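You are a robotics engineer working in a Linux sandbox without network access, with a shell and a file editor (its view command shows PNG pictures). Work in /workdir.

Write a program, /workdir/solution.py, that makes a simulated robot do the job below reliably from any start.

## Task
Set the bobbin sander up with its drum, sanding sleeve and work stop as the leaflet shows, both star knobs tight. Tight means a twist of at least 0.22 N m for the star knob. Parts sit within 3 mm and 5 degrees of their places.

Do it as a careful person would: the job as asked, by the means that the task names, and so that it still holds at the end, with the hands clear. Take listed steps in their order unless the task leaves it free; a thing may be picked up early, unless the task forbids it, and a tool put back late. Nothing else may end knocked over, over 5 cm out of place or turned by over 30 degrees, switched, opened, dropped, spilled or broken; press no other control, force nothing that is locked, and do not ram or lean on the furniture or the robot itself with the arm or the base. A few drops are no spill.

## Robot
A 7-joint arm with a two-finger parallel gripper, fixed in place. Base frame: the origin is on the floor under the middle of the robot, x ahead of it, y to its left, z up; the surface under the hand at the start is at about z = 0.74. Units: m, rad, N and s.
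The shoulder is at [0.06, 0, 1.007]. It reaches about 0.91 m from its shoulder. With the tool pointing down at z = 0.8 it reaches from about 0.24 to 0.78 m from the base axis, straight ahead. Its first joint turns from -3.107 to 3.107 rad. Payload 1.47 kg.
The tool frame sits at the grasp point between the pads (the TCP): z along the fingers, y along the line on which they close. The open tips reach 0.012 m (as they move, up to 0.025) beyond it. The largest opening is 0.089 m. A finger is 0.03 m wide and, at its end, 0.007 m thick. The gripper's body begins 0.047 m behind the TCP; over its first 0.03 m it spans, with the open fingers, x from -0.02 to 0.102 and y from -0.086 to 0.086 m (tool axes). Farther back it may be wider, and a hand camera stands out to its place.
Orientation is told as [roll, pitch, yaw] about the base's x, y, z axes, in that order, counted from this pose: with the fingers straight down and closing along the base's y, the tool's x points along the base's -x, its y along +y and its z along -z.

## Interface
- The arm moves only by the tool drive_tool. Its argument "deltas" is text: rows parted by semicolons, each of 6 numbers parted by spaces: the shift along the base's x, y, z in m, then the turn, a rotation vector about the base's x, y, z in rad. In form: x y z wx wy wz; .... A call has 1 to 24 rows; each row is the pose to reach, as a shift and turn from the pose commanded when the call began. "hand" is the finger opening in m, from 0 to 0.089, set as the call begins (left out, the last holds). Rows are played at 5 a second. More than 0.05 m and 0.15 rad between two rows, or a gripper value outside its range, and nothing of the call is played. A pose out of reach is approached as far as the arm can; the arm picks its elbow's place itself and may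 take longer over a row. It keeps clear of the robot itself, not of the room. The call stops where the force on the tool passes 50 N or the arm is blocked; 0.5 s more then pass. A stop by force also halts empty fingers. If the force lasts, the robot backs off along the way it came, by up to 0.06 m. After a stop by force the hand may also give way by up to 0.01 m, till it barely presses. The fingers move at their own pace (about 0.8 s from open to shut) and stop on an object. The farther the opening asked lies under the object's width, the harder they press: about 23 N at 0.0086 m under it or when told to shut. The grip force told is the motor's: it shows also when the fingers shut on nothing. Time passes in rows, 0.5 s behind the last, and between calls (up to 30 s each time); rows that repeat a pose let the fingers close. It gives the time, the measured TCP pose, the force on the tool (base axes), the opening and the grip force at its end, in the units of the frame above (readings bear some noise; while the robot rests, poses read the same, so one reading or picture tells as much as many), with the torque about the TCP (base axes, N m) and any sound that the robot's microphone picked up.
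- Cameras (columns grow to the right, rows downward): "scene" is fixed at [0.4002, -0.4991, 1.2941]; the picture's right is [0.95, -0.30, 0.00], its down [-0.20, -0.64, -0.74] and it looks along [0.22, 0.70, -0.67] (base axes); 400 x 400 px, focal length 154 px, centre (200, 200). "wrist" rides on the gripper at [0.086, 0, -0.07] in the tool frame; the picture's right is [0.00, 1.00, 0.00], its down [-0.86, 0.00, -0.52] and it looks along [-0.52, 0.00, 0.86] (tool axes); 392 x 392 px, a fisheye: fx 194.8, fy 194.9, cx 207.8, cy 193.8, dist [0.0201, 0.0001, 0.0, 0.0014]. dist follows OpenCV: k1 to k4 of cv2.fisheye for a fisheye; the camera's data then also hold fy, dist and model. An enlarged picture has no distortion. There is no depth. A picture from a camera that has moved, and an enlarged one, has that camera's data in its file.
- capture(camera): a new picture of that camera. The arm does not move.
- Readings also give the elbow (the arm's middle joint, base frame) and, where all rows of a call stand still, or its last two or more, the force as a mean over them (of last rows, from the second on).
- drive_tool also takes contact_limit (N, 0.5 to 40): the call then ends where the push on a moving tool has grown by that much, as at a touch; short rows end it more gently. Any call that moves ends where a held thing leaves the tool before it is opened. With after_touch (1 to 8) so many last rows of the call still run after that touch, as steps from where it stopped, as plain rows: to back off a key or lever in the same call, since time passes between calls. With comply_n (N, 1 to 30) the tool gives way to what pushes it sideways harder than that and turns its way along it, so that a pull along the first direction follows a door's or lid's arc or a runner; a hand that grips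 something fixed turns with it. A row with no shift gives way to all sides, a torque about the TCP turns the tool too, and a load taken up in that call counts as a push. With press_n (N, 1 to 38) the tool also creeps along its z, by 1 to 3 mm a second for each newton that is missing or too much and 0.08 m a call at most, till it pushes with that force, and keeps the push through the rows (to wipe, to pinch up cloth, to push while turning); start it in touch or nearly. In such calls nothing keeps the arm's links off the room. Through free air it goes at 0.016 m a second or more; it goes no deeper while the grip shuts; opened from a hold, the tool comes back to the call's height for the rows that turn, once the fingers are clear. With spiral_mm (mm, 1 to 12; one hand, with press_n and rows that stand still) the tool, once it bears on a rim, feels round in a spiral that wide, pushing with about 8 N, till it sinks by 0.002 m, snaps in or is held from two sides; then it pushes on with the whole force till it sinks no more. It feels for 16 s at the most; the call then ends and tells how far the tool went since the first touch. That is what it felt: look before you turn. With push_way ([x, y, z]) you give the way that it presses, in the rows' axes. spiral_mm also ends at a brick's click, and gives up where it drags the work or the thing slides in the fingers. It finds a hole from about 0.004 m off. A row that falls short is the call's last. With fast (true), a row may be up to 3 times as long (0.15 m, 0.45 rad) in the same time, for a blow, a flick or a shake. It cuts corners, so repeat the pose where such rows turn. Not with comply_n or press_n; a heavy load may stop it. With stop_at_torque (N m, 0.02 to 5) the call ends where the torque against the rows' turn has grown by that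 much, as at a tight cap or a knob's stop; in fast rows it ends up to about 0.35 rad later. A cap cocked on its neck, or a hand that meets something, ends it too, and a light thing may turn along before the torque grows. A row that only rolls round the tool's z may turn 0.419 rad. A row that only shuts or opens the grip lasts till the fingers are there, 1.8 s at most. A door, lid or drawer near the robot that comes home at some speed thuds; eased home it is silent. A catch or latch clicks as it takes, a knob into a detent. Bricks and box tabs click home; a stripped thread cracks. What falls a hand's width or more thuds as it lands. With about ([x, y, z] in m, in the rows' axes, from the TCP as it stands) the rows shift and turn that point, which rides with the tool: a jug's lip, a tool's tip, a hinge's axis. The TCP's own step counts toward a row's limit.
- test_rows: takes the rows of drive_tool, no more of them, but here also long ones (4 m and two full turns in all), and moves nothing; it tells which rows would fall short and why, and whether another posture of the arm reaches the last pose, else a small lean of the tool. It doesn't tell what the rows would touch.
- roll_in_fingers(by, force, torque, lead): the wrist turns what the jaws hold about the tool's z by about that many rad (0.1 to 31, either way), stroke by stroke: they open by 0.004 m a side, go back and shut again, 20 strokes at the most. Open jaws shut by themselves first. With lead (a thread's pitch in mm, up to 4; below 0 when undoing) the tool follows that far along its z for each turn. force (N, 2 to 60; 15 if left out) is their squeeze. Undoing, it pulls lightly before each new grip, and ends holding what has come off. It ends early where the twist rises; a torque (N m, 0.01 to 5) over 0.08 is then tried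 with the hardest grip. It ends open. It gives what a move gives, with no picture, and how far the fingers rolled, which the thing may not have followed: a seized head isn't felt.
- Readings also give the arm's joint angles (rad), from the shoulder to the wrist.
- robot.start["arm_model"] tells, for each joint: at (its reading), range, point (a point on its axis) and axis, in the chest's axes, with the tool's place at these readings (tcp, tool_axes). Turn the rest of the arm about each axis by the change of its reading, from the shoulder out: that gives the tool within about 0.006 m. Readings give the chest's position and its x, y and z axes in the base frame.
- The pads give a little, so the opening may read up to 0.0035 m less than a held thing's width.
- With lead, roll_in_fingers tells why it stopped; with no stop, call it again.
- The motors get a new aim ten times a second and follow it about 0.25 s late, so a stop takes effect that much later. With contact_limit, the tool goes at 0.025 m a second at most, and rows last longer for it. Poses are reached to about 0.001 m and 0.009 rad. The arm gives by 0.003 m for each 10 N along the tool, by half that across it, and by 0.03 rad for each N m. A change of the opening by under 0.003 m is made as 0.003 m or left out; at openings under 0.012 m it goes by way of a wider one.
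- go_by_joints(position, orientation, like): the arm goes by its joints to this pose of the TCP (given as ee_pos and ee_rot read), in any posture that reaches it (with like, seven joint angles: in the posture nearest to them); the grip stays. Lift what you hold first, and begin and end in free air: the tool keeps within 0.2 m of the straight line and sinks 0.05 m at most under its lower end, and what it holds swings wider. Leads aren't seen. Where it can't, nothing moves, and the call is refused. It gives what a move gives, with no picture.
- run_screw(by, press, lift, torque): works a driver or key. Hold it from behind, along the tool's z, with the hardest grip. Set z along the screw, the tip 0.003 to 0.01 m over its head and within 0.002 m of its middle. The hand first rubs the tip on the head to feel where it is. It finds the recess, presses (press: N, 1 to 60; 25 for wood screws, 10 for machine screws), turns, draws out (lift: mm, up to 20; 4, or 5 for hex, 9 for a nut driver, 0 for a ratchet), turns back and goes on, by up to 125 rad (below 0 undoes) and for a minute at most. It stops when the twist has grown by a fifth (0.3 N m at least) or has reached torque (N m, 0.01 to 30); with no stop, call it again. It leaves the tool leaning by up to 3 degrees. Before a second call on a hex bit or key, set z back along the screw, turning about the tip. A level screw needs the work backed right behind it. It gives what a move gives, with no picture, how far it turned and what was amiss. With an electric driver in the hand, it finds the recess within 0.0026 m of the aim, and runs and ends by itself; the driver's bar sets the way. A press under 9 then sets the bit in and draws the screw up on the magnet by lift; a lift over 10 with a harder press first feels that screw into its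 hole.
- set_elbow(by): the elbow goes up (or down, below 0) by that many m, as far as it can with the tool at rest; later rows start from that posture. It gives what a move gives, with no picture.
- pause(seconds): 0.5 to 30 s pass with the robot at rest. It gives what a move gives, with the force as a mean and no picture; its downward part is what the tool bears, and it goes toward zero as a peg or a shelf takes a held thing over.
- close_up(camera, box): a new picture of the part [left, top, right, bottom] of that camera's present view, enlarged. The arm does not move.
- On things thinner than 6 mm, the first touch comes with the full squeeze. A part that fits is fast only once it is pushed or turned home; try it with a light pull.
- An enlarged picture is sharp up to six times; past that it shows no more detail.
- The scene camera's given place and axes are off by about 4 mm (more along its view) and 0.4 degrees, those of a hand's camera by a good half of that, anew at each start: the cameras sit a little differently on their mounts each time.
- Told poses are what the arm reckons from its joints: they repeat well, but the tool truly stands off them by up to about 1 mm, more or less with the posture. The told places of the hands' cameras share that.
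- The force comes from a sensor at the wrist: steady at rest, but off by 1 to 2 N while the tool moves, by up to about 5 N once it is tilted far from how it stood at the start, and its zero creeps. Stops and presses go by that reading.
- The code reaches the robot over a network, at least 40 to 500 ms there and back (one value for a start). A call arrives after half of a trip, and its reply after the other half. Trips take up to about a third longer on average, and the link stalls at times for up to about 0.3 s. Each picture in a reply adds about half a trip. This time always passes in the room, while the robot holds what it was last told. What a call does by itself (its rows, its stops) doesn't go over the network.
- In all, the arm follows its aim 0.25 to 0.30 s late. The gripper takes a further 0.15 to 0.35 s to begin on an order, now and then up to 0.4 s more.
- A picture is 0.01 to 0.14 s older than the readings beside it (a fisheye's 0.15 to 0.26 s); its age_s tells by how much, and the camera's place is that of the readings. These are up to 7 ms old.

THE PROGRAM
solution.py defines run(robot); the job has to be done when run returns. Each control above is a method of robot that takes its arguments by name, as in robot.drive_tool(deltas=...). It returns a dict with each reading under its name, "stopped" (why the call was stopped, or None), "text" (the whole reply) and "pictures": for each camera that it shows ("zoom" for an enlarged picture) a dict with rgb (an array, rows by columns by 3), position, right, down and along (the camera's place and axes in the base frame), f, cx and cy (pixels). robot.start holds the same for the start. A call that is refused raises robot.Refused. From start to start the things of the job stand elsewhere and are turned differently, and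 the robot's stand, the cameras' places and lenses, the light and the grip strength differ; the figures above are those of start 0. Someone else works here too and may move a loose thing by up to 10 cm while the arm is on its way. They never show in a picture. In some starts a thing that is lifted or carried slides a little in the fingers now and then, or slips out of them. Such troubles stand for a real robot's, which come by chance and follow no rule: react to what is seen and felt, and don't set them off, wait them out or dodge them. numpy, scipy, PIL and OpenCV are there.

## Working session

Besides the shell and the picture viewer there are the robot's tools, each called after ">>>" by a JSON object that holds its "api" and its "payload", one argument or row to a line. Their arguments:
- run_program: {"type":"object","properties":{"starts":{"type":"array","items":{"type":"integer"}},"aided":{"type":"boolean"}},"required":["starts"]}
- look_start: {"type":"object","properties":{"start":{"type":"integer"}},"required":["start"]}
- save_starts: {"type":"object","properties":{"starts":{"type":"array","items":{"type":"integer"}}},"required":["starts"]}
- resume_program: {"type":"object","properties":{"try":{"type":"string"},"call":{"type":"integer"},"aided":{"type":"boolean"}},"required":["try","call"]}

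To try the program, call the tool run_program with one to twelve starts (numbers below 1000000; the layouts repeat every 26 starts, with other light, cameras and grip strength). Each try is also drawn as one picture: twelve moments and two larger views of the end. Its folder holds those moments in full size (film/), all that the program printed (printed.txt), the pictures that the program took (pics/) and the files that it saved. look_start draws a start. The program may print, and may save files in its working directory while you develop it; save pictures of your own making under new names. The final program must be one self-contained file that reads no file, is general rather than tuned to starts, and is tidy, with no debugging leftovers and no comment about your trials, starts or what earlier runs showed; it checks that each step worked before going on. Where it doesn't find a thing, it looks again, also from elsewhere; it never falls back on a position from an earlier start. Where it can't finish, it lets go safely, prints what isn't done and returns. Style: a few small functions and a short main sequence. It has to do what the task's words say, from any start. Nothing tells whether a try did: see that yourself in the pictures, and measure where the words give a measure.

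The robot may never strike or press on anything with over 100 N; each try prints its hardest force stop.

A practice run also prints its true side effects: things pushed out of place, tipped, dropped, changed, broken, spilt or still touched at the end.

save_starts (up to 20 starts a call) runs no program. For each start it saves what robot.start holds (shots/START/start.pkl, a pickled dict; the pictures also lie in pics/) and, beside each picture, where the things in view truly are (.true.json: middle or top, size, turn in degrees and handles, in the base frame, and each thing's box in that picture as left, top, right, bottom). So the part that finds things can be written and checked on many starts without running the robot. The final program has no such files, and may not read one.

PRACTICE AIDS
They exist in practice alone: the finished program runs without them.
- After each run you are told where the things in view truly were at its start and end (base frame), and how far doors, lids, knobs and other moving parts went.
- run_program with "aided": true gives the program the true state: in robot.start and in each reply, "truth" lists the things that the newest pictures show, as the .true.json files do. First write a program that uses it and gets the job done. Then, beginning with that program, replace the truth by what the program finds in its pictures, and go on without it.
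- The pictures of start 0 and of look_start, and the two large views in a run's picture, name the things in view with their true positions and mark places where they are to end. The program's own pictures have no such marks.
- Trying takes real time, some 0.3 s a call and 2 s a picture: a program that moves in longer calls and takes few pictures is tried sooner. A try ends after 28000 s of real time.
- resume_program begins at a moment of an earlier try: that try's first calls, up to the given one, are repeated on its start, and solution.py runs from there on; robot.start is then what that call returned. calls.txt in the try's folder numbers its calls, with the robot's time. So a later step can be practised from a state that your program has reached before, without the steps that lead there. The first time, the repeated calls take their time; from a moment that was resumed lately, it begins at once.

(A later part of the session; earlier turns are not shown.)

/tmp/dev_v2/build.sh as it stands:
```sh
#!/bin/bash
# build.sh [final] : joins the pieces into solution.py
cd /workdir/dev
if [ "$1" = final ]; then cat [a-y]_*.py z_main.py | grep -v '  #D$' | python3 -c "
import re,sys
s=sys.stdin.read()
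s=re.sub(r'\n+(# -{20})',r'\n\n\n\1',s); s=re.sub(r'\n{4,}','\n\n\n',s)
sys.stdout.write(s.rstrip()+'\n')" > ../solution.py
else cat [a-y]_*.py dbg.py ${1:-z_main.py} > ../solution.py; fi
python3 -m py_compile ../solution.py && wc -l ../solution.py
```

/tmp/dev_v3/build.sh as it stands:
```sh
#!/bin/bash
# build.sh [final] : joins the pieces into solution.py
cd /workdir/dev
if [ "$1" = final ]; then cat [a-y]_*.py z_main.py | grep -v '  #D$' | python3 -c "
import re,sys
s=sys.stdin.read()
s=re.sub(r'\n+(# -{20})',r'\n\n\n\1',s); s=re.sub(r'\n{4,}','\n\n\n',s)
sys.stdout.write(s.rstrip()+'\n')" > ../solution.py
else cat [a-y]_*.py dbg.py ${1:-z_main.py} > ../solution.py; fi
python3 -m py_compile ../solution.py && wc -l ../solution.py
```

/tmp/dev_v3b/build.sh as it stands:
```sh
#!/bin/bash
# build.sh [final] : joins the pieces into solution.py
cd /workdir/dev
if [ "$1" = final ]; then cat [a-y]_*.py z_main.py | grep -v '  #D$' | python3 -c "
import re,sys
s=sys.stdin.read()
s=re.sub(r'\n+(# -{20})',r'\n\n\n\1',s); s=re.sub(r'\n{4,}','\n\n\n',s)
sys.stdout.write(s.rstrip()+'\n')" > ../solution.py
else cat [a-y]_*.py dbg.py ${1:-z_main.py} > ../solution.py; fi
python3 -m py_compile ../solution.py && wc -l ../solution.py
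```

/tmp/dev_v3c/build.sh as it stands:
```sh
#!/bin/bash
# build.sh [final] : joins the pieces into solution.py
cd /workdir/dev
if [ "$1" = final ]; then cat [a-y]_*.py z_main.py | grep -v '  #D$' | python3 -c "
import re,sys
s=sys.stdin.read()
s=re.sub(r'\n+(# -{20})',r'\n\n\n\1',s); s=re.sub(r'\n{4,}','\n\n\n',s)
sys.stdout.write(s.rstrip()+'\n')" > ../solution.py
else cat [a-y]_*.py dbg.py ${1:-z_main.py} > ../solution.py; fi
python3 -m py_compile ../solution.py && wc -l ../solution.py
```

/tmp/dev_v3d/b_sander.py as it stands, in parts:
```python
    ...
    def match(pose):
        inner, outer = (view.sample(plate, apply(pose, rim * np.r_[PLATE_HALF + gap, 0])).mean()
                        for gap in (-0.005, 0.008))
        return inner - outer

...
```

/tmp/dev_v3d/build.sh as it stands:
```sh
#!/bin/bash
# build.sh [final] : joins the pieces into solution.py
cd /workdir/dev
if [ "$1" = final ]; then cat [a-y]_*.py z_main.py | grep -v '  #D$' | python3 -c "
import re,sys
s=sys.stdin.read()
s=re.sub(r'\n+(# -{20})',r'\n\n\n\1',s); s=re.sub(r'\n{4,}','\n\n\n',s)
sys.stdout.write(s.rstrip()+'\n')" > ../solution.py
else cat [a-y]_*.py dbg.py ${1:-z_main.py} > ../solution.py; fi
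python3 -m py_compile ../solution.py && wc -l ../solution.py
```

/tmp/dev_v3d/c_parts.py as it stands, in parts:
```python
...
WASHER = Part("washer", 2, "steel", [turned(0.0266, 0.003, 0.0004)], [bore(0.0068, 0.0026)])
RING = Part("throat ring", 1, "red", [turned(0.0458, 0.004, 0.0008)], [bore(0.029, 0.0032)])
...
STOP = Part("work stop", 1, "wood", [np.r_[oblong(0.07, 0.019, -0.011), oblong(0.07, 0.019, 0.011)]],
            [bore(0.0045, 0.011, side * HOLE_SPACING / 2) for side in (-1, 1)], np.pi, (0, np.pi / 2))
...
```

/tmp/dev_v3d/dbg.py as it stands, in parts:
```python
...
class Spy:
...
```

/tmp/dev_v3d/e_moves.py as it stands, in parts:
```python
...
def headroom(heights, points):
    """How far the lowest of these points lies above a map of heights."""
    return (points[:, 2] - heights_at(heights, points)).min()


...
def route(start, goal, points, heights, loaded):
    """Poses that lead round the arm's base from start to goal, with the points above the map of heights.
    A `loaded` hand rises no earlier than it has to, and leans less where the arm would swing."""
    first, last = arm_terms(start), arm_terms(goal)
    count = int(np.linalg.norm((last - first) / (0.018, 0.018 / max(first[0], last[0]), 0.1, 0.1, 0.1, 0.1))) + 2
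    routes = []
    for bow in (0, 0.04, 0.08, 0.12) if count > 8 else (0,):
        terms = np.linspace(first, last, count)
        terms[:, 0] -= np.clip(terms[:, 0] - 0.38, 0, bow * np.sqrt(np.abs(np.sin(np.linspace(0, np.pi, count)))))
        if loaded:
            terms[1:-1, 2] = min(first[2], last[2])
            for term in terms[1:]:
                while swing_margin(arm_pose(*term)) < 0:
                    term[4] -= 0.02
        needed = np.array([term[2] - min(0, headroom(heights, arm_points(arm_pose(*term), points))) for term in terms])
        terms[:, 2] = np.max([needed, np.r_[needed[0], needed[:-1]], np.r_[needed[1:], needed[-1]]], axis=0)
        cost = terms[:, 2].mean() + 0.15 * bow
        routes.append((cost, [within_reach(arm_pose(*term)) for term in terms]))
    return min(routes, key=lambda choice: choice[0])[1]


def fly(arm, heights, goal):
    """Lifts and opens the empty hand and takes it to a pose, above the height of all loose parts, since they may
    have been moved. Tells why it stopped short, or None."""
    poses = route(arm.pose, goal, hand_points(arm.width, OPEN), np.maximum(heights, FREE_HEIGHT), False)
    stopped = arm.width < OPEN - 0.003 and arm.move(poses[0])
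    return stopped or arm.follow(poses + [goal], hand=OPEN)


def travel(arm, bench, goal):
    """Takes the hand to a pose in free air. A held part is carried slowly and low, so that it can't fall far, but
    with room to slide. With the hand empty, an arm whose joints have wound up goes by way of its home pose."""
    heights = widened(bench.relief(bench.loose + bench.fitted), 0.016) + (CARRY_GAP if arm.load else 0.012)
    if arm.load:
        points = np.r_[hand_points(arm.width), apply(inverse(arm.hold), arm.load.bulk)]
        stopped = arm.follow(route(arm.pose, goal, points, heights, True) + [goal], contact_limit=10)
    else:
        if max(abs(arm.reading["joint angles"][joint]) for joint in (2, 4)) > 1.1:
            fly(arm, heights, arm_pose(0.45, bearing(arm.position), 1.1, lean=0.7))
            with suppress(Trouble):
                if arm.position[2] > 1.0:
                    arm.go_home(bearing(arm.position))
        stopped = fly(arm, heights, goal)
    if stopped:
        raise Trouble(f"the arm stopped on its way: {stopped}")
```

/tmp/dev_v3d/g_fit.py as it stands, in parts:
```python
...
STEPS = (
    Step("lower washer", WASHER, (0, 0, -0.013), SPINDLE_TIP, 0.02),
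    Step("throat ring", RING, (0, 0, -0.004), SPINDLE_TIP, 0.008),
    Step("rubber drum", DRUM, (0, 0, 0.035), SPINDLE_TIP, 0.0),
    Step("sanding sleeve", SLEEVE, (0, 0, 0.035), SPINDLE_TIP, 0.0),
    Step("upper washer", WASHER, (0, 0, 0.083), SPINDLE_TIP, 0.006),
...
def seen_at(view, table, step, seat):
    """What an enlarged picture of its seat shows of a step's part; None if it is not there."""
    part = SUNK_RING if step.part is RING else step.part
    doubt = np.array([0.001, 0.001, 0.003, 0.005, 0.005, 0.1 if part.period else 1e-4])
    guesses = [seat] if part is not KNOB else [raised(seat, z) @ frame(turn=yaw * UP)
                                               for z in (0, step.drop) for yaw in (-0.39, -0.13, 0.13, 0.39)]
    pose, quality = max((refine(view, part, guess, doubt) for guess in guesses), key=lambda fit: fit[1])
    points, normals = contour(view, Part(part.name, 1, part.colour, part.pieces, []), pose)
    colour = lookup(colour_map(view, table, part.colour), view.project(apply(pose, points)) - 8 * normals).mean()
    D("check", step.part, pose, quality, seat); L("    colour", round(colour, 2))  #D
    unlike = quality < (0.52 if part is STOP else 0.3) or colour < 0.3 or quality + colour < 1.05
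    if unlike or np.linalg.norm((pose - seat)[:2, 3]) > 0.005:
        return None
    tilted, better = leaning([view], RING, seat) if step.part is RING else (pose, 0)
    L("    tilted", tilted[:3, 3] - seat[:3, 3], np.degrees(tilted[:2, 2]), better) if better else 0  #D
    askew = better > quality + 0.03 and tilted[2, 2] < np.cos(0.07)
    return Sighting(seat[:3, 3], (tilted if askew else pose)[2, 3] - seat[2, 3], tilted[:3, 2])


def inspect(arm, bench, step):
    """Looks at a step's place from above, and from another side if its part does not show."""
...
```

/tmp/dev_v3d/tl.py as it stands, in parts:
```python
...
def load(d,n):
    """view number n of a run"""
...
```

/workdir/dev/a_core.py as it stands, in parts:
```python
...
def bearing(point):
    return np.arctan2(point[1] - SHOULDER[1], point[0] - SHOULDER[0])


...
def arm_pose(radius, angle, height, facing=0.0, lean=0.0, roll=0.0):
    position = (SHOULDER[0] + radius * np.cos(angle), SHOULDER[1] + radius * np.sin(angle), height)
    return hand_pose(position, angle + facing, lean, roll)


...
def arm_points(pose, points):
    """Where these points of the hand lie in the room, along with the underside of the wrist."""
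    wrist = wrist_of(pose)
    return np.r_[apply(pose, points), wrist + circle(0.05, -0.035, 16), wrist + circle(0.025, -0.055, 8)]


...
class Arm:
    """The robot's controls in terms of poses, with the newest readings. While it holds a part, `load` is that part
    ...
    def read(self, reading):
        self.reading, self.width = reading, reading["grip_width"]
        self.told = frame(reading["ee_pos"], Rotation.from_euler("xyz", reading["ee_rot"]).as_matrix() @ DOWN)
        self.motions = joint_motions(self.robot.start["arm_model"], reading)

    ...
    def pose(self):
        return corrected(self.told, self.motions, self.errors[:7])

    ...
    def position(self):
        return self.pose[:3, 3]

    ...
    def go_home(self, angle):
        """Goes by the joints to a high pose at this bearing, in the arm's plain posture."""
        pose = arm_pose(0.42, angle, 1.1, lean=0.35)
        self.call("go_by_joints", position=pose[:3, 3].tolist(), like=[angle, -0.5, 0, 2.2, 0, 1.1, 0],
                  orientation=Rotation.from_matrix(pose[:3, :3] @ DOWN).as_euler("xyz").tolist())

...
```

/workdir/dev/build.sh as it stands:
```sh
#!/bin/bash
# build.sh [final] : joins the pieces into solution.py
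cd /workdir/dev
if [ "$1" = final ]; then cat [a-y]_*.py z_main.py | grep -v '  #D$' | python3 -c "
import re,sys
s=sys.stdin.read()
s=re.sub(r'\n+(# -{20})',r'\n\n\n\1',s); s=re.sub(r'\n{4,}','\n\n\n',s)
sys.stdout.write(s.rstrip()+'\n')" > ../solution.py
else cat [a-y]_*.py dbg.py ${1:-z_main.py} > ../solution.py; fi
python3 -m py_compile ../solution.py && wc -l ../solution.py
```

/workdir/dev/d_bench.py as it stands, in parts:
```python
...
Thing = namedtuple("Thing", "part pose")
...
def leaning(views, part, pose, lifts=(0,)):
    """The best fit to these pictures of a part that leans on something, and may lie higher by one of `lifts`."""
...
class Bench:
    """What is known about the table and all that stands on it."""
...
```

```bash
cd /workdir; cat > /tmp/chk.py <<'E'
import glob,re,numpy as np,collections
rows=collections.defaultdict(list)
for f in sorted(glob.glob('/workdir/runs/0[456]*_start*/log.txt')):
    L=open(f).read().split('\n')
    for i,l in enumerate(L):
        m=re.match(r'    check (.*?) @(\d+) \[.*?\] q=([\d.]+).*off=\[(.*?)\].*err=\[(.*?)\]',l)
        if m and L[i+1].startswith('    colour'):
            off=np.array(m[4].split(),float); err=np.array(m[5].split(),float); c=float(L[i+1].split()[1])
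            there=np.linalg.norm(err[:2])<4 and abs(err[2])<7
            rows[m[1],there].append((float(m[3]),c,f.split('/')[-2],int(m[2]),np.linalg.norm(off[:2])))
for (p,there),r in sorted(rows.items()):
    q=np.array([x[0] for x in r]); c=np.array([x[1] for x in r])
    print(p,there,len(r),'q',np.percentile(q,[0,2,10,50,90,98,100]).round(2),'c',np.percentile(c,[0,2,50,98,100]).round(2))
    ex=sorted(r,key=lambda x:(x[0]+x[1])*(1 if there else -1))[:4]; print('     ',[(x[0],x[1],x[2],x[3]) for x in ex])
E
python3 /tmp/chk.py
```

```text
rubber drum False 252 q [0.13 0.15 0.16 0.18 0.21 0.22 0.25] c [0.02 0.04 0.08 0.31 0.48]
      [(0.17, 0.48, '061_start51', 233), (0.22, 0.4, '061_start51', 238), (0.19, 0.36, '061_start44', 242), (0.18, 0.34, '061_start41', 242)]
rubber drum True 52 q [0.78 0.79 0.8  0.83 0.89 0.89 0.89] c [0.54 0.54 0.57 0.6  0.6 ]
      [(0.78, 0.57, '061_start50', 270), (0.79, 0.57, '062_start50', 227), (0.8, 0.56, '054_start23', 218), (0.81, 0.55, '058_start28', 163)]
sanding sleeve False 71 q [0.29 0.31 0.35 0.44 0.52 0.56 0.58] c [0.09 0.12 0.19 0.39 0.4 ]
      [(0.52, 0.4, '060_start35', 251), (0.51, 0.37, '060_start32', 308), (0.47, 0.4, '060_start35', 255), (0.48, 0.38, '057_start20', 222)]
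sanding sleeve True 45 q [0.9  0.9  0.92 0.94 0.95 0.96 0.96] c [0.62 0.62 0.71 0.94 0.96]
      [(0.9, 0.63, '059_start34', 280), (0.93, 0.62, '061_start47', 244), (0.95, 0.62, '059_start28', 386), (0.93, 0.65, '059_start30', 303)]
star knob False 252 q [0.07 0.09 0.13 0.17 0.25 0.26 0.34] c [0.   0.   0.   0.24 0.38]
      [(0.17, 0.38, '062_start0', 409), (0.21, 0.33, '062_start0', 405), (0.18, 0.31, '060_start37', 444), (0.17, 0.26, '061_start41', 415)]
star knob True 143 q [0.61 0.62 0.68 0.8  0.84 0.86 0.88] c [0.98 0.98 1.   1.   1.  ]
      [(0.61, 1.0, '060_start28', 720), (0.61, 1.0, '060_start38', 572), (0.61, 1.0, '062_start44', 619), (0.62, 1.0, '060_start32', 495)]
throat ring False 134 q [0.32 0.33 0.36 0.62 0.68 0.69 0.7 ] c [0.   0.   0.   0.62 0.64]
      [(0.41, 0.64, '062_start2', 128), (0.41, 0.64, '062_start2', 137), (0.42, 0.62, '061_start43', 141), (0.39, 0.62, '059_start28', 139)]
throat ring True 137 q [0.32 0.39 0.49 0.88 0.91 0.93 0.93] c [0.8  0.9  0.93 0.94 0.94]
      [(0.39, 0.8, '059_start35', 410), (0.39, 0.8, '059_start35', 418), (0.32, 0.93, '059_start35', 217), (0.36, 0.93, '059_start35', 225)]
washer False 208 q [0.1  0.13 0.15 0.26 0.36 0.43 0.44] c [0.09 0.09 0.37 0.63 0.67]
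      [(0.31, 0.66, '062_start50', 315), (0.28, 0.67, '061_start50', 379), (0.26, 0.67, '061_start50', 723), (0.3, 0.63, '054_start21', 362)]
washer True 102 q [0.55 0.59 0.6  0.7  0.87 0.88 0.9 ] c [0.99 0.99 1.   1.   1.  ]
      [(0.55, 1.0, '060_start38', 418), (0.59, 1.0, '060_start37', 115), (0.59, 1.0, '060_start38', 72), (0.6, 1.0, '054_start26', 66)]
work stop False 460 q [0.02 0.04 0.05 0.07 0.15 0.24 0.42] c [0.   0.   0.   0.17 0.83]
      [(0.42, 0.83, '058_start23', 378), (0.24, 0.26, '058_start26', 308), (0.23, 0.26, '057_start20', 553), (0.22, 0.26, '057_start20', 557)]
work stop True 38 q [0.61 0.62 0.62 0.94 0.96 0.97 0.97] c [0.67 0.87 1.   1.   1.  ]
      [(0.94, 0.67, '058_start31', 252), (0.61, 1.0, '061_start47', 426), (0.62, 1.0, '054_start21', 705), (0.62, 1.0, '058_start26', 406)]
```

```bash
cd /workdir; python3 - <<'E'
import glob,re
for f in sorted(glob.glob('runs/0[56]*_start*/log.txt')):
    L=[l for l in open(f).read().split('\n') if re.match(r'  #\d+ (drive|go_by)|TROUBLE|STEP',l)]
    idx=[i for i,l in enumerate(L) if l.startswith('TROUBLE') and 'fell short' in l]
    if idx:
        print('==',f,len(idx))
        i=idx[0]
        for l in L[i-3:i]: print('   ',re.sub(r'F=.*J=','J=',l)[:250])
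E
grep -l "fell short" runs/0[456]*/printed.txt | wc -l; ls -d runs/0[456]*_start* | wc -l; grep -c "fell short" runs/05[0-6]*/printed.txt | grep -v ":0"
```

```text
== runs/057_start20/log.txt 2
      #114 drive {'hand': 0.0255, 'n': 6} t=223.5 p=[0.623, 0.2256, 0.7947] r=[-0.007, 0.801, -2.449] J=[0.8, 0.9, -0.8, 2.0, -1.0, -0.9, 1.0] mean force: [-0.19, 0.28, -0.02]
      #115 drive {'n': 4} t=225.2 p=[0.6223, 0.2255, 0.9085] r=[-0.007, 0.803, -2.449] J=[0.8, 0.6, -0.9, 1.9, -1.4, -0.8, 1.3] 
      #116 drive {'hand': 0.089, 'n': 11} t=227.9 p=[0.6108, 0.2503, 0.912] r=[0.002, 0.201, -2.635] J=[0.6, 1.2, -1.1, 0.5, -2.0, -1.5, 2.8] out of reach, approached as far as the arm can: row 9 (row 9: the arm is stretched; short by 0.018 m and 0.122 r
== runs/057_start27/log.txt 1
      #306 drive {'n': 3} t=621.5 p=[0.5063, 0.1364, 0.8797] r=[-0.3, 0.701, -2.794] J=[0.5, 0.2, -0.7, 2.4, -1.5, -0.7, 1.1] 
      #307 drive {'hand': 0.089, 'n': 20} t=626.6 p=[0.4743, 0.4051, 0.901] r=[-0.082, 0.185, -2.351] J=[1.1, 1.0, -0.8, 1.0, -2.3, -1.3, 2.7] 
      #308 drive {'hand': 0.089, 'n': 8} t=628.0 p=[0.4611, 0.4333, 0.9072] r=[-0.054, 0.141, -2.306] J=[0.9, 1.2, -0.9, 0.4, -2.3, -1.5, 2.9] out of reach, approached as far as the arm can: row 2 (row 2: the arm is stretched; short by 0.004 m and 0.0 ra
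== runs/061_start43/log.txt 1
      #170 drive {'hand': 0.0065, 'n': 6} t=328.2 p=[0.4173, 0.465, 0.7981] r=[-0.173, 0.97, -1.684] J=[1.3, 0.6, -0.6, 2.1, 1.9, 1.0, -2.3] mean force: [-0.05, 1.24, 0.83]
      #171 drive {'n': 3} t=329.4 p=[0.4175, 0.464, 0.812] r=[-0.175, 0.969, -1.689] J=[1.3, 0.6, -0.6, 2.1, 1.9, 1.0, -2.3] 
      #172 drive {'contact_limit': 10, 'n': 20} t=342.6 p=[0.3684, 0.404, 0.8335] r=[-0.052, 0.86, -2.581] J=[2.2, 0.6, -1.1, 2.3, 3.1, 0.1, -2.3] out of reach, approached as far as the arm can: row 18 (row 18: the arm would meet the robot's body; short 
== runs/061_start45/log.txt 2
      #323 drive {'hand': 0.043, 'n': 6} t=669.6 p=[0.3191, 0.3756, 0.7681] r=[0.003, 0.695, -2.091] J=[3.1, -0.9, -2.0, 2.6, 0.7, -0.9, -1.2] mean force: [0.66, -0.67, 0.22]
      #324 drive {'n': 3} t=671.0 p=[0.3187, 0.3749, 0.7819] r=[0.005, 0.695, -2.091] J=[3.0, -0.9, -1.9, 2.7, 0.7, -0.9, -1.2] 
      #325 drive {'contact_limit': 10, 'n': 20} t=683.9 p=[0.4044, 0.4168, 0.9154] r=[-0.005, 0.592, -2.339] J=[3.1, -1.0, -1.6, 2.0, 1.5, -1.1, -1.9] out of reach, approached as far as the arm can: row 17 (row 17: joint 1 at its end (1 is at the shoulde
== runs/062_start1/log.txt 9
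      #135 drive {'hand': 0.0253, 'n': 6} t=252.9 p=[0.5009, 0.3985, 0.7956] r=[0.004, 0.796, -2.7] J=[0.9, 0.6, 0.1, 2.2, 0.9, -0.6, -0.4] mean force: [-0.55, 0.36, -1.48]
      #136 drive {'n': 4} t=255.2 p=[0.5008, 0.3983, 0.9083] r=[-0.002, 0.789, -2.707] J=[1.1, 0.4, -0.1, 2.0, 1.8, -0.4, -1.4] 
      #137 drive {'hand': 0.089, 'n': 14} t=259.2 p=[0.4636, 0.4017, 0.9317] r=[0.001, 0.082, -2.386] J=[0.7, 1.1, 0.7, 0.4, 2.5, -1.6, -2.9] out of reach, approached as far as the arm can: row 12 (row 12: the arm is stretched; short by 0.019 m and 0.035
8
97
```

```bash
cd /workdir; python3 - <<'E'
import glob,re,numpy as np
for f in sorted(glob.glob('/workdir/runs/0[456]*_start*/log.txt')):
    L=open(f).read().split('\n')
    for i,l in enumerate(L):
        m=re.match(r'    check throat ring @(\d+) \[.*?\] q=([\d.]+).*off=\[(.*?)\].*true \[(.*?)\] tilt (\d+).*err=\[(.*?)\]',l)
        if m and L[i+1].startswith('    colour'):
            c=float(L[i+1].split()[1]); q=float(m[2])
            if c>0.4 and q<0.75: print(f.split('/')[-2],m[1],'q',q,'c',c,'true',m[4],'tilt',m[5],'err',m[6],'|',L[i+2][:90] if 'tilted' in L[i+2] else '')
E
```

```text
057_start23 125 q 0.7 c 0.94 true 0.605, 0.061, 0.766 tilt 6 err  0.1 -0.9 -3.4 |     tilted [ 0.0013 -0.0001  0.0062] [-4.5561 -5.3991] 0.8358956575393677
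058_start31 124 q 0.72 c 0.91 true 0.605, 0.061, 0.762 tilt 0 err  0.  -0.2  0.3 |     tilted [ 0.0007 -0.      0.0053] [-1.7844  0.3666] 0.7995417714118958
058_start35 114 q 0.65 c 0.9 true 0.555, 0.111, 0.766 tilt 5 err -1.1  0.9 -1.9 |     tilted [0.0011 0.0003 0.0083] [-1.1201 -4.5973] 0.8422175049781799
059_start28 139 q 0.39 c 0.62 true 0.616, 0.016, 0.77 tilt 6 err -11.9  -4.9  -9.2 | 
059_start28 143 q 0.37 c 0.62 true 0.616, 0.016, 0.77 tilt 6 err -11.4  -5.1  -8.9 | 
059_start29 183 q 0.73 c 0.94 true 0.606, 0.01, 0.767 tilt 6 err -0.4 -0.4 -3.9 |     tilted [ 0.0015 -0.0002  0.0071] [-6.2263 -1.8617] 0.8556038737297058
059_start30 156 q 0.74 c 0.93 true 0.554, -0.039, 0.762 tilt 0 err  0.4 -1.6  0.1 |     tilted [ 0.0005 -0.0002  0.0051] [-1.9399  0.4196] 0.8172614574432373
059_start35 185 q 0.39 c 0.94 true 0.554, 0.111, 0.77 tilt 11 err  0.1  0.5 -2.7 |     tilted [ 0.0015 -0.0001  0.0129] [11.7459 -6.0532] 0.7883645296096802
059_start35 197 q 0.53 c 0.94 true 0.554, 0.111, 0.77 tilt 11 err  0.9  0.5 -3.4 |     tilted [0.0015 0.0005 0.0135] [ 7.8031 -6.587 ] 0.7743110060691833
059_start35 205 q 0.53 c 0.94 true 0.554, 0.111, 0.77 tilt 11 err  0.5  0.6 -3.4 |     tilted [0.0015 0.0002 0.0139] [ 7.6628 -6.7283] 0.7627599239349365
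059_start35 217 q 0.32 c 0.93 true 0.554, 0.11, 0.77 tilt 11 err -0.   1.  -3.2 |     tilted [0.0005 0.0002 0.0082] [27.3548  4.7882] 0.6742798686027527
059_start35 225 q 0.36 c 0.93 true 0.554, 0.11, 0.77 tilt 11 err  0.4  1.3 -3.9 |     tilted [ 0.0013 -0.0001  0.0099] [20.0002 -1.2604] 0.7162794470787048
059_start35 235 q 0.49 c 0.93 true 0.555, 0.109, 0.77 tilt 10 err -0.4  2.1 -3.1 |     tilted [0.0009 0.0005 0.0098] [11.8169  6.66  ] 0.7079304456710815
059_start35 243 q 0.46 c 0.93 true 0.555, 0.109, 0.77 tilt 10 err -0.7  2.  -2.4 |     tilted [0.001  0.0004 0.0097] [12.7879  6.6933] 0.7107158899307251
059_start35 253 q 0.6 c 0.93 true 0.555, 0.11, 0.77 tilt 10 err -0.3  1.3 -2.7 |     tilted [ 0.001  -0.0001  0.01  ] [10.1258 -2.603 ] 0.8461343050003052
059_start35 261 q 0.58 c 0.93 true 0.555, 0.11, 0.77 tilt 10 err -0.3  1.4 -2.8 |     tilted [0.0008 0.0002 0.0092] [10.528  -0.7487] 0.8639786243438721
059_start35 271 q 0.52 c 0.94 true 0.555, 0.11, 0.77 tilt 10 err -0.7  1.4 -3.5 |     tilted [ 0.0012 -0.0003  0.0096] [12.9942 -2.9102] 0.7458370327949524
059_start35 279 q 0.53 c 0.94 true 0.555, 0.11, 0.77 tilt 10 err -0.6  1.4 -3.5 |     tilted [0.0009 0.0002 0.0091] [14.4882 -0.84  ] 0.7318394184112549
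059_start35 289 q 0.56 c 0.94 true 0.555, 0.11, 0.77 tilt 10 err -0.6  0.9 -3.2 |     tilted [ 0.0012 -0.0004  0.0103] [12.5983 -3.4657] 0.7494931221008301
059_start35 298 q 0.58 c 0.93 true 0.555, 0.11, 0.77 tilt 10 err -0.6  1.4 -3.8 |     tilted [ 0.0012 -0.0003  0.0102] [11.1759 -4.0907] 0.7469266653060913
059_start35 310 q 0.46 c 0.94 true 0.554, 0.111, 0.77 tilt 10 err  0.4  0.5 -2.8 |     tilted [0.0014 0.     0.0126] [10.6285 -5.3643] 0.7652484774589539
059_start35 318 q 0.42 c 0.93 true 0.554, 0.111, 0.77 tilt 10 err  0.3  0.4 -2.7 |     tilted [0.0014 0.0002 0.0123] [10.498  -5.4322] 0.7326851487159729
059_start35 330 q 0.55 c 0.93 true 0.555, 0.111, 0.77 tilt 10 err -0.8  0.6 -2.9 |     tilted [0.0012 0.0001 0.0106] [10.6376 -3.9301] 0.7895811796188354
059_start35 338 q 0.54 c 0.93 true 0.555, 0.111, 0.77 tilt 10 err -0.6  0.6 -3.4 |     tilted [0.0012 0.0003 0.0106] [10.3029 -3.7333] 0.7840599417686462
059_start35 350 q 0.57 c 0.94 true 0.554, 0.111, 0.77 tilt 10 err  0.3  0.3 -3.5 |     tilted [0.0014 0.0004 0.0131] [ 6.8678 -6.4581] 0.7549014687538147
059_start35 358 q 0.55 c 0.94 true 0.554, 0.111, 0.77 tilt 10 err  0.3  0.8 -3.  |     tilted [0.0015 0.0005 0.0131] [ 6.969  -6.5784] 0.7507795095443726
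059_start35 370 q 0.4 c 0.92 true 0.554, 0.108, 0.771 tilt 12 err  0.7  2.8 -5.4 |     tilted [0.0018 0.0003 0.0157] [ 5.7972 10.7398] 0.6618618369102478
059_start35 378 q 0.4 c 0.92 true 0.554, 0.108, 0.771 tilt 12 err  0.5  3.1 -5.5 |     tilted [0.0019 0.     0.0158] [ 5.937  10.8011] 0.6694880723953247
059_start35 390 q 0.46 c 0.94 true 0.554, 0.111, 0.77 tilt 10 err  0.4  0.7 -2.9 |     tilted [0.0015 0.0003 0.0137] [ 7.4152 -6.7943] 0.7514277696609497
059_start35 398 q 0.46 c 0.94 true 0.554, 0.111, 0.77 tilt 10 err  0.3  0.7 -3.2 |     tilted [0.0015 0.0004 0.0134] [ 7.3617 -7.0813] 0.7244795560836792
059_start35 410 q 0.39 c 0.8 true 0.553, 0.109, 0.77 tilt 10 err  1.4  2.  -5.9 |     tilted [0.0014 0.0002 0.012 ] [-0.7913  8.5584] 0.4918878376483917
059_start35 418 q 0.39 c 0.8 true 0.553, 0.109, 0.77 tilt 10 err  1.3  2.1 -6.3 |     tilted [0.0012 0.0004 0.012 ] [-0.4629  8.9417] 0.49622881412506104
059_start35 430 q 0.47 c 0.94 true 0.554, 0.111, 0.77 tilt 10 err  0.6  0.6 -3.5 |     tilted [0.0015 0.0004 0.0141] [ 6.8782 -8.0442] 0.7175020575523376
059_start35 438 q 0.48 c 0.94 true 0.554, 0.111, 0.77 tilt 10 err  0.4  0.6 -3.3 |     tilted [0.0015 0.0004 0.0138] [ 7.09   -7.9013] 0.7092781066894531
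059_start35 450 q 0.34 c 0.61 true 0.559, 0.104, 0.769 tilt 9 err -4.5  6.9 -5.3 | 
059_start35 454 q 0.37 c 0.59 true 0.559, 0.104, 0.769 tilt 9 err -4.6  7.3 -5.7 | 
059_start35 462 q 0.32 c 0.61 true 0.559, 0.104, 0.769 tilt 9 err -4.6  7.2 -6.  | 
059_start35 466 q 0.35 c 0.58 true 0.559, 0.104, 0.769 tilt 9 err -4.7  7.  -5.8 | 
059_start35 517 q 0.33 c 0.61 true 0.559, 0.104, 0.769 tilt 9 err -4.4  6.9 -6.2 | 
059_start35 521 q 0.35 c 0.58 true 0.559, 0.104, 0.769 tilt 9 err -4.5  7.4 -5.8 | 
059_start35 544 q 0.32 c 0.61 true 0.559, 0.104, 0.769 tilt 9 err -4.5  7.  -5.9 | 
059_start35 548 q 0.37 c 0.58 true 0.559, 0.104, 0.769 tilt 9 err -4.6  7.2 -5.7 | 
059_start35 571 q 0.32 c 0.61 true 0.559, 0.104, 0.769 tilt 9 err -4.8  7.1 -6.2 | 
059_start35 575 q 0.36 c 0.58 true 0.559, 0.104, 0.769 tilt 9 err -4.5  7.1 -5.6 | 
059_start35 600 q 0.34 c 0.5 true 0.558, 0.1, 0.769 tilt 13 err -3.6 11.4 -6.5 | 
059_start35 604 q 0.35 c 0.42 true 0.558, 0.1, 0.769 tilt 13 err  -4.3  11.1 -10.4 | 
060_start28 140 q 0.37 c 0.61 true 0.619, 0.014, 0.77 tilt 0 err -15.   -2.4  -9.1 | 
060_start28 145 q 0.39 c 0.59 true 0.619, 0.014, 0.77 tilt 0 err -14.5  -2.7  -8.8 | 
060_start36 301 q 0.73 c 0.93 true 0.386, 0.542, 0.767 tilt 6 err -0.2 -1.1 -3.9 |     tilted [0.0009 0.0013 0.0071] [-0.7996 -7.1106] 0.8729019165039062
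061_start41 136 q 0.38 c 0.55 true 0.445, 0.547, 0.77 tilt 0 err 12.4 -6.2 -8.4 | 
061_start43 137 q 0.37 c 0.54 true 0.451, 0.478, 0.769 tilt 12 err  5.2 -7.9 -8.  | 
061_start43 141 q 0.42 c 0.62 true 0.451, 0.478, 0.769 tilt 12 err  5.5 -7.7 -7.3 | 
061_start44 137 q 0.38 c 0.47 true 0.599, 0.05, 0.77 tilt 0 err  5.6 11.  -8.3 | 
061_start44 146 q 0.41 c 0.44 true 0.599, 0.05, 0.77 tilt 0 err  5.9 11.1 -7.9 | 
061_start48 154 q 0.57 c 0.91 true 0.555, 0.06, 0.766 tilt 6 err -0.2  0.9 -0.7 |     tilted [ 0.0012 -0.      0.0089] [ 1.2969 -4.9792] 0.8653802275657654
061_start51 130 q 0.34 c 0.57 true 0.612, -0.052, 0.77 tilt 0 err -8.1 11.6 -8.2 | 
061_start51 135 q 0.34 c 0.42 true 0.612, -0.052, 0.77 tilt 0 err  -9.   12.1 -10.6 | 
062_start0 92 q 0.42 c 0.45 true 0.555, 0.097, 0.77 tilt 0 err -0.4 13.7 -9.7 | 
062_start0 96 q 0.45 c 0.41 true 0.555, 0.097, 0.77 tilt 0 err  0.1 13.9 -7.8 | 
062_start2 128 q 0.41 c 0.64 true 0.618, 0.011, 0.77 tilt 0 err -12.9  -1.   -9.  |     tilted [ 0.0007 -0.0001  0.0048] [-1.312   0.0843] 0.4021698832511902
062_start2 137 q 0.41 c 0.64 true 0.618, 0.011, 0.77 tilt 0 err -12.7  -1.2  -8.7 |     tilted [ 0.0006 -0.0003  0.0046] [-1.1292 -0.4168] 0.4007549285888672
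062_start43 134 q 0.36 c 0.52 true 0.466, 0.465, 0.77 tilt 11 err -10.2   5.3  -9.8 | 
062_start44 136 q 0.41 c 0.41 true 0.598, 0.049, 0.77 tilt 0 err  6.6 10.9 -8.8 | 
```

```bash
cd /workdir; python3 - <<'E'
def sub(p,old,new):
    s=open(p).read(); assert s.count(old)==1,(p,old); open(p,'w').write(s.replace(old,new))
sub('dev/g_fit.py','''    unlike = quality < (0.52 if part is STOP else 0.3) or colour < 0.3 or quality + colour < 1.05
    if unlike or np.linalg.norm((pose - seat)[:2, 3]) > 0.005:
        return None
    tilted, better = leaning([view], RING, seat) if step.part is RING else (pose, 0)
    L("    tilted", tilted[:3, 3] - seat[:3, 3], np.degrees(tilted[:2, 2]), better) if better else 0  #D
''','''    tilted, better = leaning([view], RING, seat) if step.part is RING else (pose, 0)
    L("    tilted", tilted[:3, 3] - seat[:3, 3], np.degrees(tilted[:2, 2]), better) if better else 0  #D
    unlike = max(quality, better) < (0.52 if step.part in (RING, STOP) else 0.3) or quality + colour < 1.1
    if unlike or colour < 0.3 or np.linalg.norm(((tilted if better > quality else pose) - seat)[:2, 3]) > 0.005:
        return None
''')
sub('dev/e_moves.py','''        needed = np.array([term[2] - min(0, headroom(heights, arm_points(arm_pose(*term), points))) for term in terms])
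        terms[:, 2] = np.max([needed, np.r_[needed[0], needed[:-1]], np.r_[needed[1:], needed[-1]]], axis=0)
''','''        needed = np.pad([term[2] - headroom(heights, arm_points(arm_pose(*term), points)) for term in terms], 1)
        terms[:, 2] = np.max([terms[:, 2], needed[:-2], needed[1:-1], needed[2:]], axis=0)
''')
sub('dev/e_moves.py','''        if max(abs(arm.reading["joint angles"][joint]) for joint in (2, 4)) > 1.1:
            fly(arm, heights, arm_pose(0.45, bearing(arm.position), 1.1, lean=0.7))
            with suppress(Trouble):
                if arm.position[2] > 1.0:
                    arm.go_home(bearing(arm.position))
        stopped = fly(arm, heights, goal)
''','''        stopped = max(abs(arm.reading["joint angles"][joint]) for joint in (2, 4)) > 1.1 or fly(arm, heights, goal)
        if stopped:
            fly(arm, heights, arm_pose(0.45, bearing(arm.position), 1.1, lean=0.7))
            with suppress(Trouble):
                if arm.position[2] > 1.0:
                    arm.go_home(bearing(arm.position))
            stopped = fly(arm, heights, goal)
''')
sub('dev/e_moves.py','''with room to slide. With the hand empty, an arm whose joints have wound up goes by way of its home pose."""''','''with room to slide. An empty hand goes by way of the home pose if the joints have wound up or it stops short."""''')
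E
sed -n '/^def route/,$p' dev/e_moves.py; sed -n '/^def seen_at/,/^def inspect/p' dev/g_fit.py; grep -n "fall \|guess" runs/062_start{44,50}/log.txt | grep " fall " | cut -c1-200; cat runs/062_start1/calls.txt | sed -n '134,139p' | cut -c1-150
```

```text
def route(start, goal, points, heights, loaded):
    """Poses that lead round the arm's base from start to goal, with the points above the map of heights.
    A `loaded` hand rises no earlier than it has to, and leans less where the arm would swing."""
    first, last = arm_terms(start), arm_terms(goal)
    count = int(np.linalg.norm((last - first) / (0.018, 0.018 / max(first[0], last[0]), 0.1, 0.1, 0.1, 0.1))) + 2
    routes = []
    for bow in (0, 0.04, 0.08, 0.12) if count > 8 else (0,):
        terms = np.linspace(first, last, count)
        terms[:, 0] -= np.clip(terms[:, 0] - 0.38, 0, bow * np.sqrt(np.abs(np.sin(np.linspace(0, np.pi, count)))))
        if loaded:
            terms[1:-1, 2] = min(first[2], last[2])
            for term in terms[1:]:
                while swing_margin(arm_pose(*term)) < 0:
                    term[4] -= 0.02
        needed = np.pad([term[2] - headroom(heights, arm_points(arm_pose(*term), points)) for term in terms], 1)
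        terms[:, 2] = np.max([terms[:, 2], needed[:-2], needed[1:-1], needed[2:]], axis=0)
        cost = terms[:, 2].mean() + 0.15 * bow
        routes.append((cost, [within_reach(arm_pose(*term)) for term in terms]))
    return min(routes, key=lambda choice: choice[0])[1]


def fly(arm, heights, goal):
    """Lifts and opens the empty hand and takes it to a pose, above the height of all loose parts, since they may
    have been moved. Tells why it stopped short, or None."""
    poses = route(arm.pose, goal, hand_points(arm.width, OPEN), np.maximum(heights, FREE_HEIGHT), False)
    stopped = arm.width < OPEN - 0.003 and arm.move(poses[0])
    return stopped or arm.follow(poses + [goal], hand=OPEN)


def travel(arm, bench, goal):
    """Takes the hand to a pose in free air. A held part is carried slowly and low, so that it can't fall far, but
    with room to slide. An empty hand goes by way of the home pose if the joints have wound up or it stops short."""
    heights = widened(bench.relief(bench.loose + bench.fitted), 0.016) + (CARRY_GAP if arm.load else 0.012)
    if arm.load:
        points = np.r_[hand_points(arm.width), apply(inverse(arm.hold), arm.load.bulk)]
        stopped = arm.follow(route(arm.pose, goal, points, heights, True) + [goal], contact_limit=10)
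    else:
        stopped = max(abs(arm.reading["joint angles"][joint]) for joint in (2, 4)) > 1.1 or fly(arm, heights, goal)
        if stopped:
            fly(arm, heights, arm_pose(0.45, bearing(arm.position), 1.1, lean=0.7))
            with suppress(Trouble):
                if arm.position[2] > 1.0:
                    arm.go_home(bearing(arm.position))
            stopped = fly(arm, heights, goal)
    if stopped:
        raise Trouble(f"the arm stopped on its way: {stopped}")
def seen_at(view, table, step, seat):
    """What an enlarged picture of its seat shows of a step's part; None if it is not there."""
    part = SUNK_RING if step.part is RING else step.part
    doubt = np.array([0.001, 0.001, 0.003, 0.005, 0.005, 0.1 if part.period else 1e-4])
    guesses = [seat] if part is not KNOB else [raised(seat, z) @ frame(turn=yaw * UP)
                                               for z in (0, step.drop) for yaw in (-0.39, -0.13, 0.13, 0.39)]
    pose, quality = max((refine(view, part, guess, doubt) for guess in guesses), key=lambda fit: fit[1])
    points, normals = contour(view, Part(part.name, 1, part.colour, part.pieces, []), pose)
    colour = lookup(colour_map(view, table, part.colour), view.project(apply(pose, points)) - 8 * normals).mean()
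    D("check", step.part, pose, quality, seat); L("    colour", round(colour, 2))  #D
    tilted, better = leaning([view], RING, seat) if step.part is RING else (pose, 0)
    L("    tilted", tilted[:3, 3] - seat[:3, 3], np.degrees(tilted[:2, 2]), better) if better else 0  #D
    unlike = max(quality, better) < (0.52 if step.part in (RING, STOP) else 0.3) or quality + colour < 1.1
    if unlike or colour < 0.3 or np.linalg.norm(((tilted if better > quality else pose) - seat)[:2, 3]) > 0.005:
        return None
    askew = better > quality + 0.03 and tilted[2, 2] < np.cos(0.07)
    return Sighting(seat[:3, 3], (tilted if askew else pose)[2, 3] - seat[2, 3], tilted[:3, 2])


def inspect(arm, bench, step):
runs/062_start50/log.txt:459:    fall washer @281 [0.4221 0.3119 0.7557] q=0.74 tilt=[-28.5   0.1] | true [0.422, 0.312, 0.756] tilt 30 yaw -114.0 err=[ 0.1 -0.1 -0.3]
134 250.4 s capture
135 252.9 s drive_tool
136 255.2 s drive_tool
137 259.2 s drive_tool
138 260.4 s pause
139 261.6 s pause
```

```bash
cd /workdir; cat > dev/ex16.py <<'E'
# practice only: goes on with the inspection of the ring from a moment of an earlier try
def run(robot):
    data=_pickle.load(open('/workdir/runs/062_start1/data.pkl','rb')); B=Bench.__new__(Bench)
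    B.table,B.sander,B.top,B.leaflet,B.loose=data['table'],data['S'],data['top'].astype(np.float32),data['leaflet'],[]
    B.board,B.failed_grips=data.get('board'),[]; B.fitted=[Thing(WASHER,B.sander@STEPS[0].seat)]
    robot.start.setdefault('arm_model',data['model'])
    robot = Spy(robot); arm=Arm(robot); arm.errors=data['errors']
    print(inspect(arm,B,STEPS[1]))
E
dev/build.sh ex16.py
```

```text
1681 ../solution.py
```

>>> {"api": "resume_program", "payload": {
  "try": "062_start1",
  "call": 135,
  "aided": true
}}

```text
start 1: the program ran to its end; ended at 273 s after 9 calls; force stops 0; side effects: none; picture: runs/063_start1/film.png
truly, at the start (base frame, m): drum washer middle [0.192, 0.592, 0.765], turned -35.0 degrees; throat ring middle [0.284, 0.647, 0.766], turned -35.0 degrees; rubber drum middle [0.709, 0.283, 0.785], turned -36.0 degrees; sanding sleeve middle [0.769, 0.203, 0.785], turned 159.0 degrees; drum washer middle [0.265, 0.542, 0.765], turned -35.0 degrees; work stop middle [0.766, 0.398, 0.751], turned -126.0 degrees; star knob middle [0.659, 0.096, 0.753], turned 6.0 degrees; star knob middle [0.634, 0.173, 0.753], turned 115.0 degrees; parts board middle [0.259, 0.612, 0.753], turned -35.0 degrees
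truly, at the end (base frame, m): drum washer middle [0.192, 0.592, 0.765], turned -35.0 degrees; throat ring middle [0.491, 0.435, 0.762], turned -79.0 degrees; rubber drum middle [0.709, 0.283, 0.785], turned -36.0 degrees; sanding sleeve middle [0.769, 0.203, 0.785], turned 159.0 degrees; drum washer middle [0.492, 0.435, 0.753], turned -139.0 degrees; work stop middle [0.766, 0.398, 0.751], turned -126.0 degrees; star knob middle [0.659, 0.096, 0.753], turned 6.0 degrees; star knob middle [0.634, 0.173, 0.753], turned 115.0 degrees; leaflet middle [0.647, 0.719, 0.873], turned -47.0 degrees; parts board middle [0.259, 0.612, 0.753], turned -35.0 degrees
Sighting(centre=array([0.491 , 0.435 , 0.7621]), height=np.float64(0.0003833465354616816), axis=array([-0.0229, -0.0134,  0.9996]))
```

```bash
cd /workdir; grep -v "pause" runs/063_start1/log.txt | sed 's/F=.*J=/J=/' | cut -c1-260; dev/build.sh final; python3 dev/lint.py
```

```text
  #1 drive {'n': 4} t=254.7 p=[0.5012, 0.3992, 0.909] r=[0.0, 0.798, -2.709] J=[1.1, 0.4, -0.1, 2.0, 1.8, -0.4, -1.3] 
  #2 drive {'hand': 0.089, 'n': 14} t=258.1 p=[0.4644, 0.4025, 0.9193] r=[0.0, 0.07, -2.379] J=[0.6, 1.2, 0.9, 0.5, 2.3, -1.6, -2.9] out of reach, approached as far as the arm can: row 12 (row 12: the arm is stretched; short by 0.017 m and 0.035 rad)
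  #3 drive {'hand': 0.089, 'n': 12} t=261.4 p=[0.3789, 0.3177, 1.1002] r=[-0.003, 0.702, -2.367] J=[-1.1, 0.4, 2.2, 1.9, 2.4, -0.9, -2.5] 
  #4 go_by {} t=266.2 p=[0.3572, 0.2962, 1.1004] r=[0.002, 0.356, -2.356] J=[0.8, -0.5, 0.0, 2.2, 0.0, 1.0, -0.0] 
  #5 drive {'hand': 0.089, 'n': 14} t=269.8 p=[0.4908, 0.4354, 0.9299] r=[-0.002, -0.007, -2.353] J=[0.8, 0.5, 0.1, 1.4, -0.0, 1.2, 0.0] 
  #8 capture
  #9 close_up
    check throat ring @9 [0.491  0.4349 0.7625] q=0.90 tilt=[ 0. -0.] off=[-0.1 -0.   0.4] rot=[ 0.  0. -0.] | true [0.491, 0.435, 0.762] tilt 0 yaw -79.0 err=[-0.  -0.1  0.5]
    colour 0.94
    tilted [0.0006 0.0005 0.0052] [-1.3097 -0.7653] 0.7771207094192505
1619 ../solution.py
unused globals set()
unused attrs set() {'__init__'}
```

```bash
cd /workdir; cp solution.py /tmp/final_v4.py; cp -r dev /tmp/dev_v4; grep -n "#D\|Spy\|truth\|pickle\|open(" solution.py; awk 'length>120' solution.py | wc -l
```

```text
0
```

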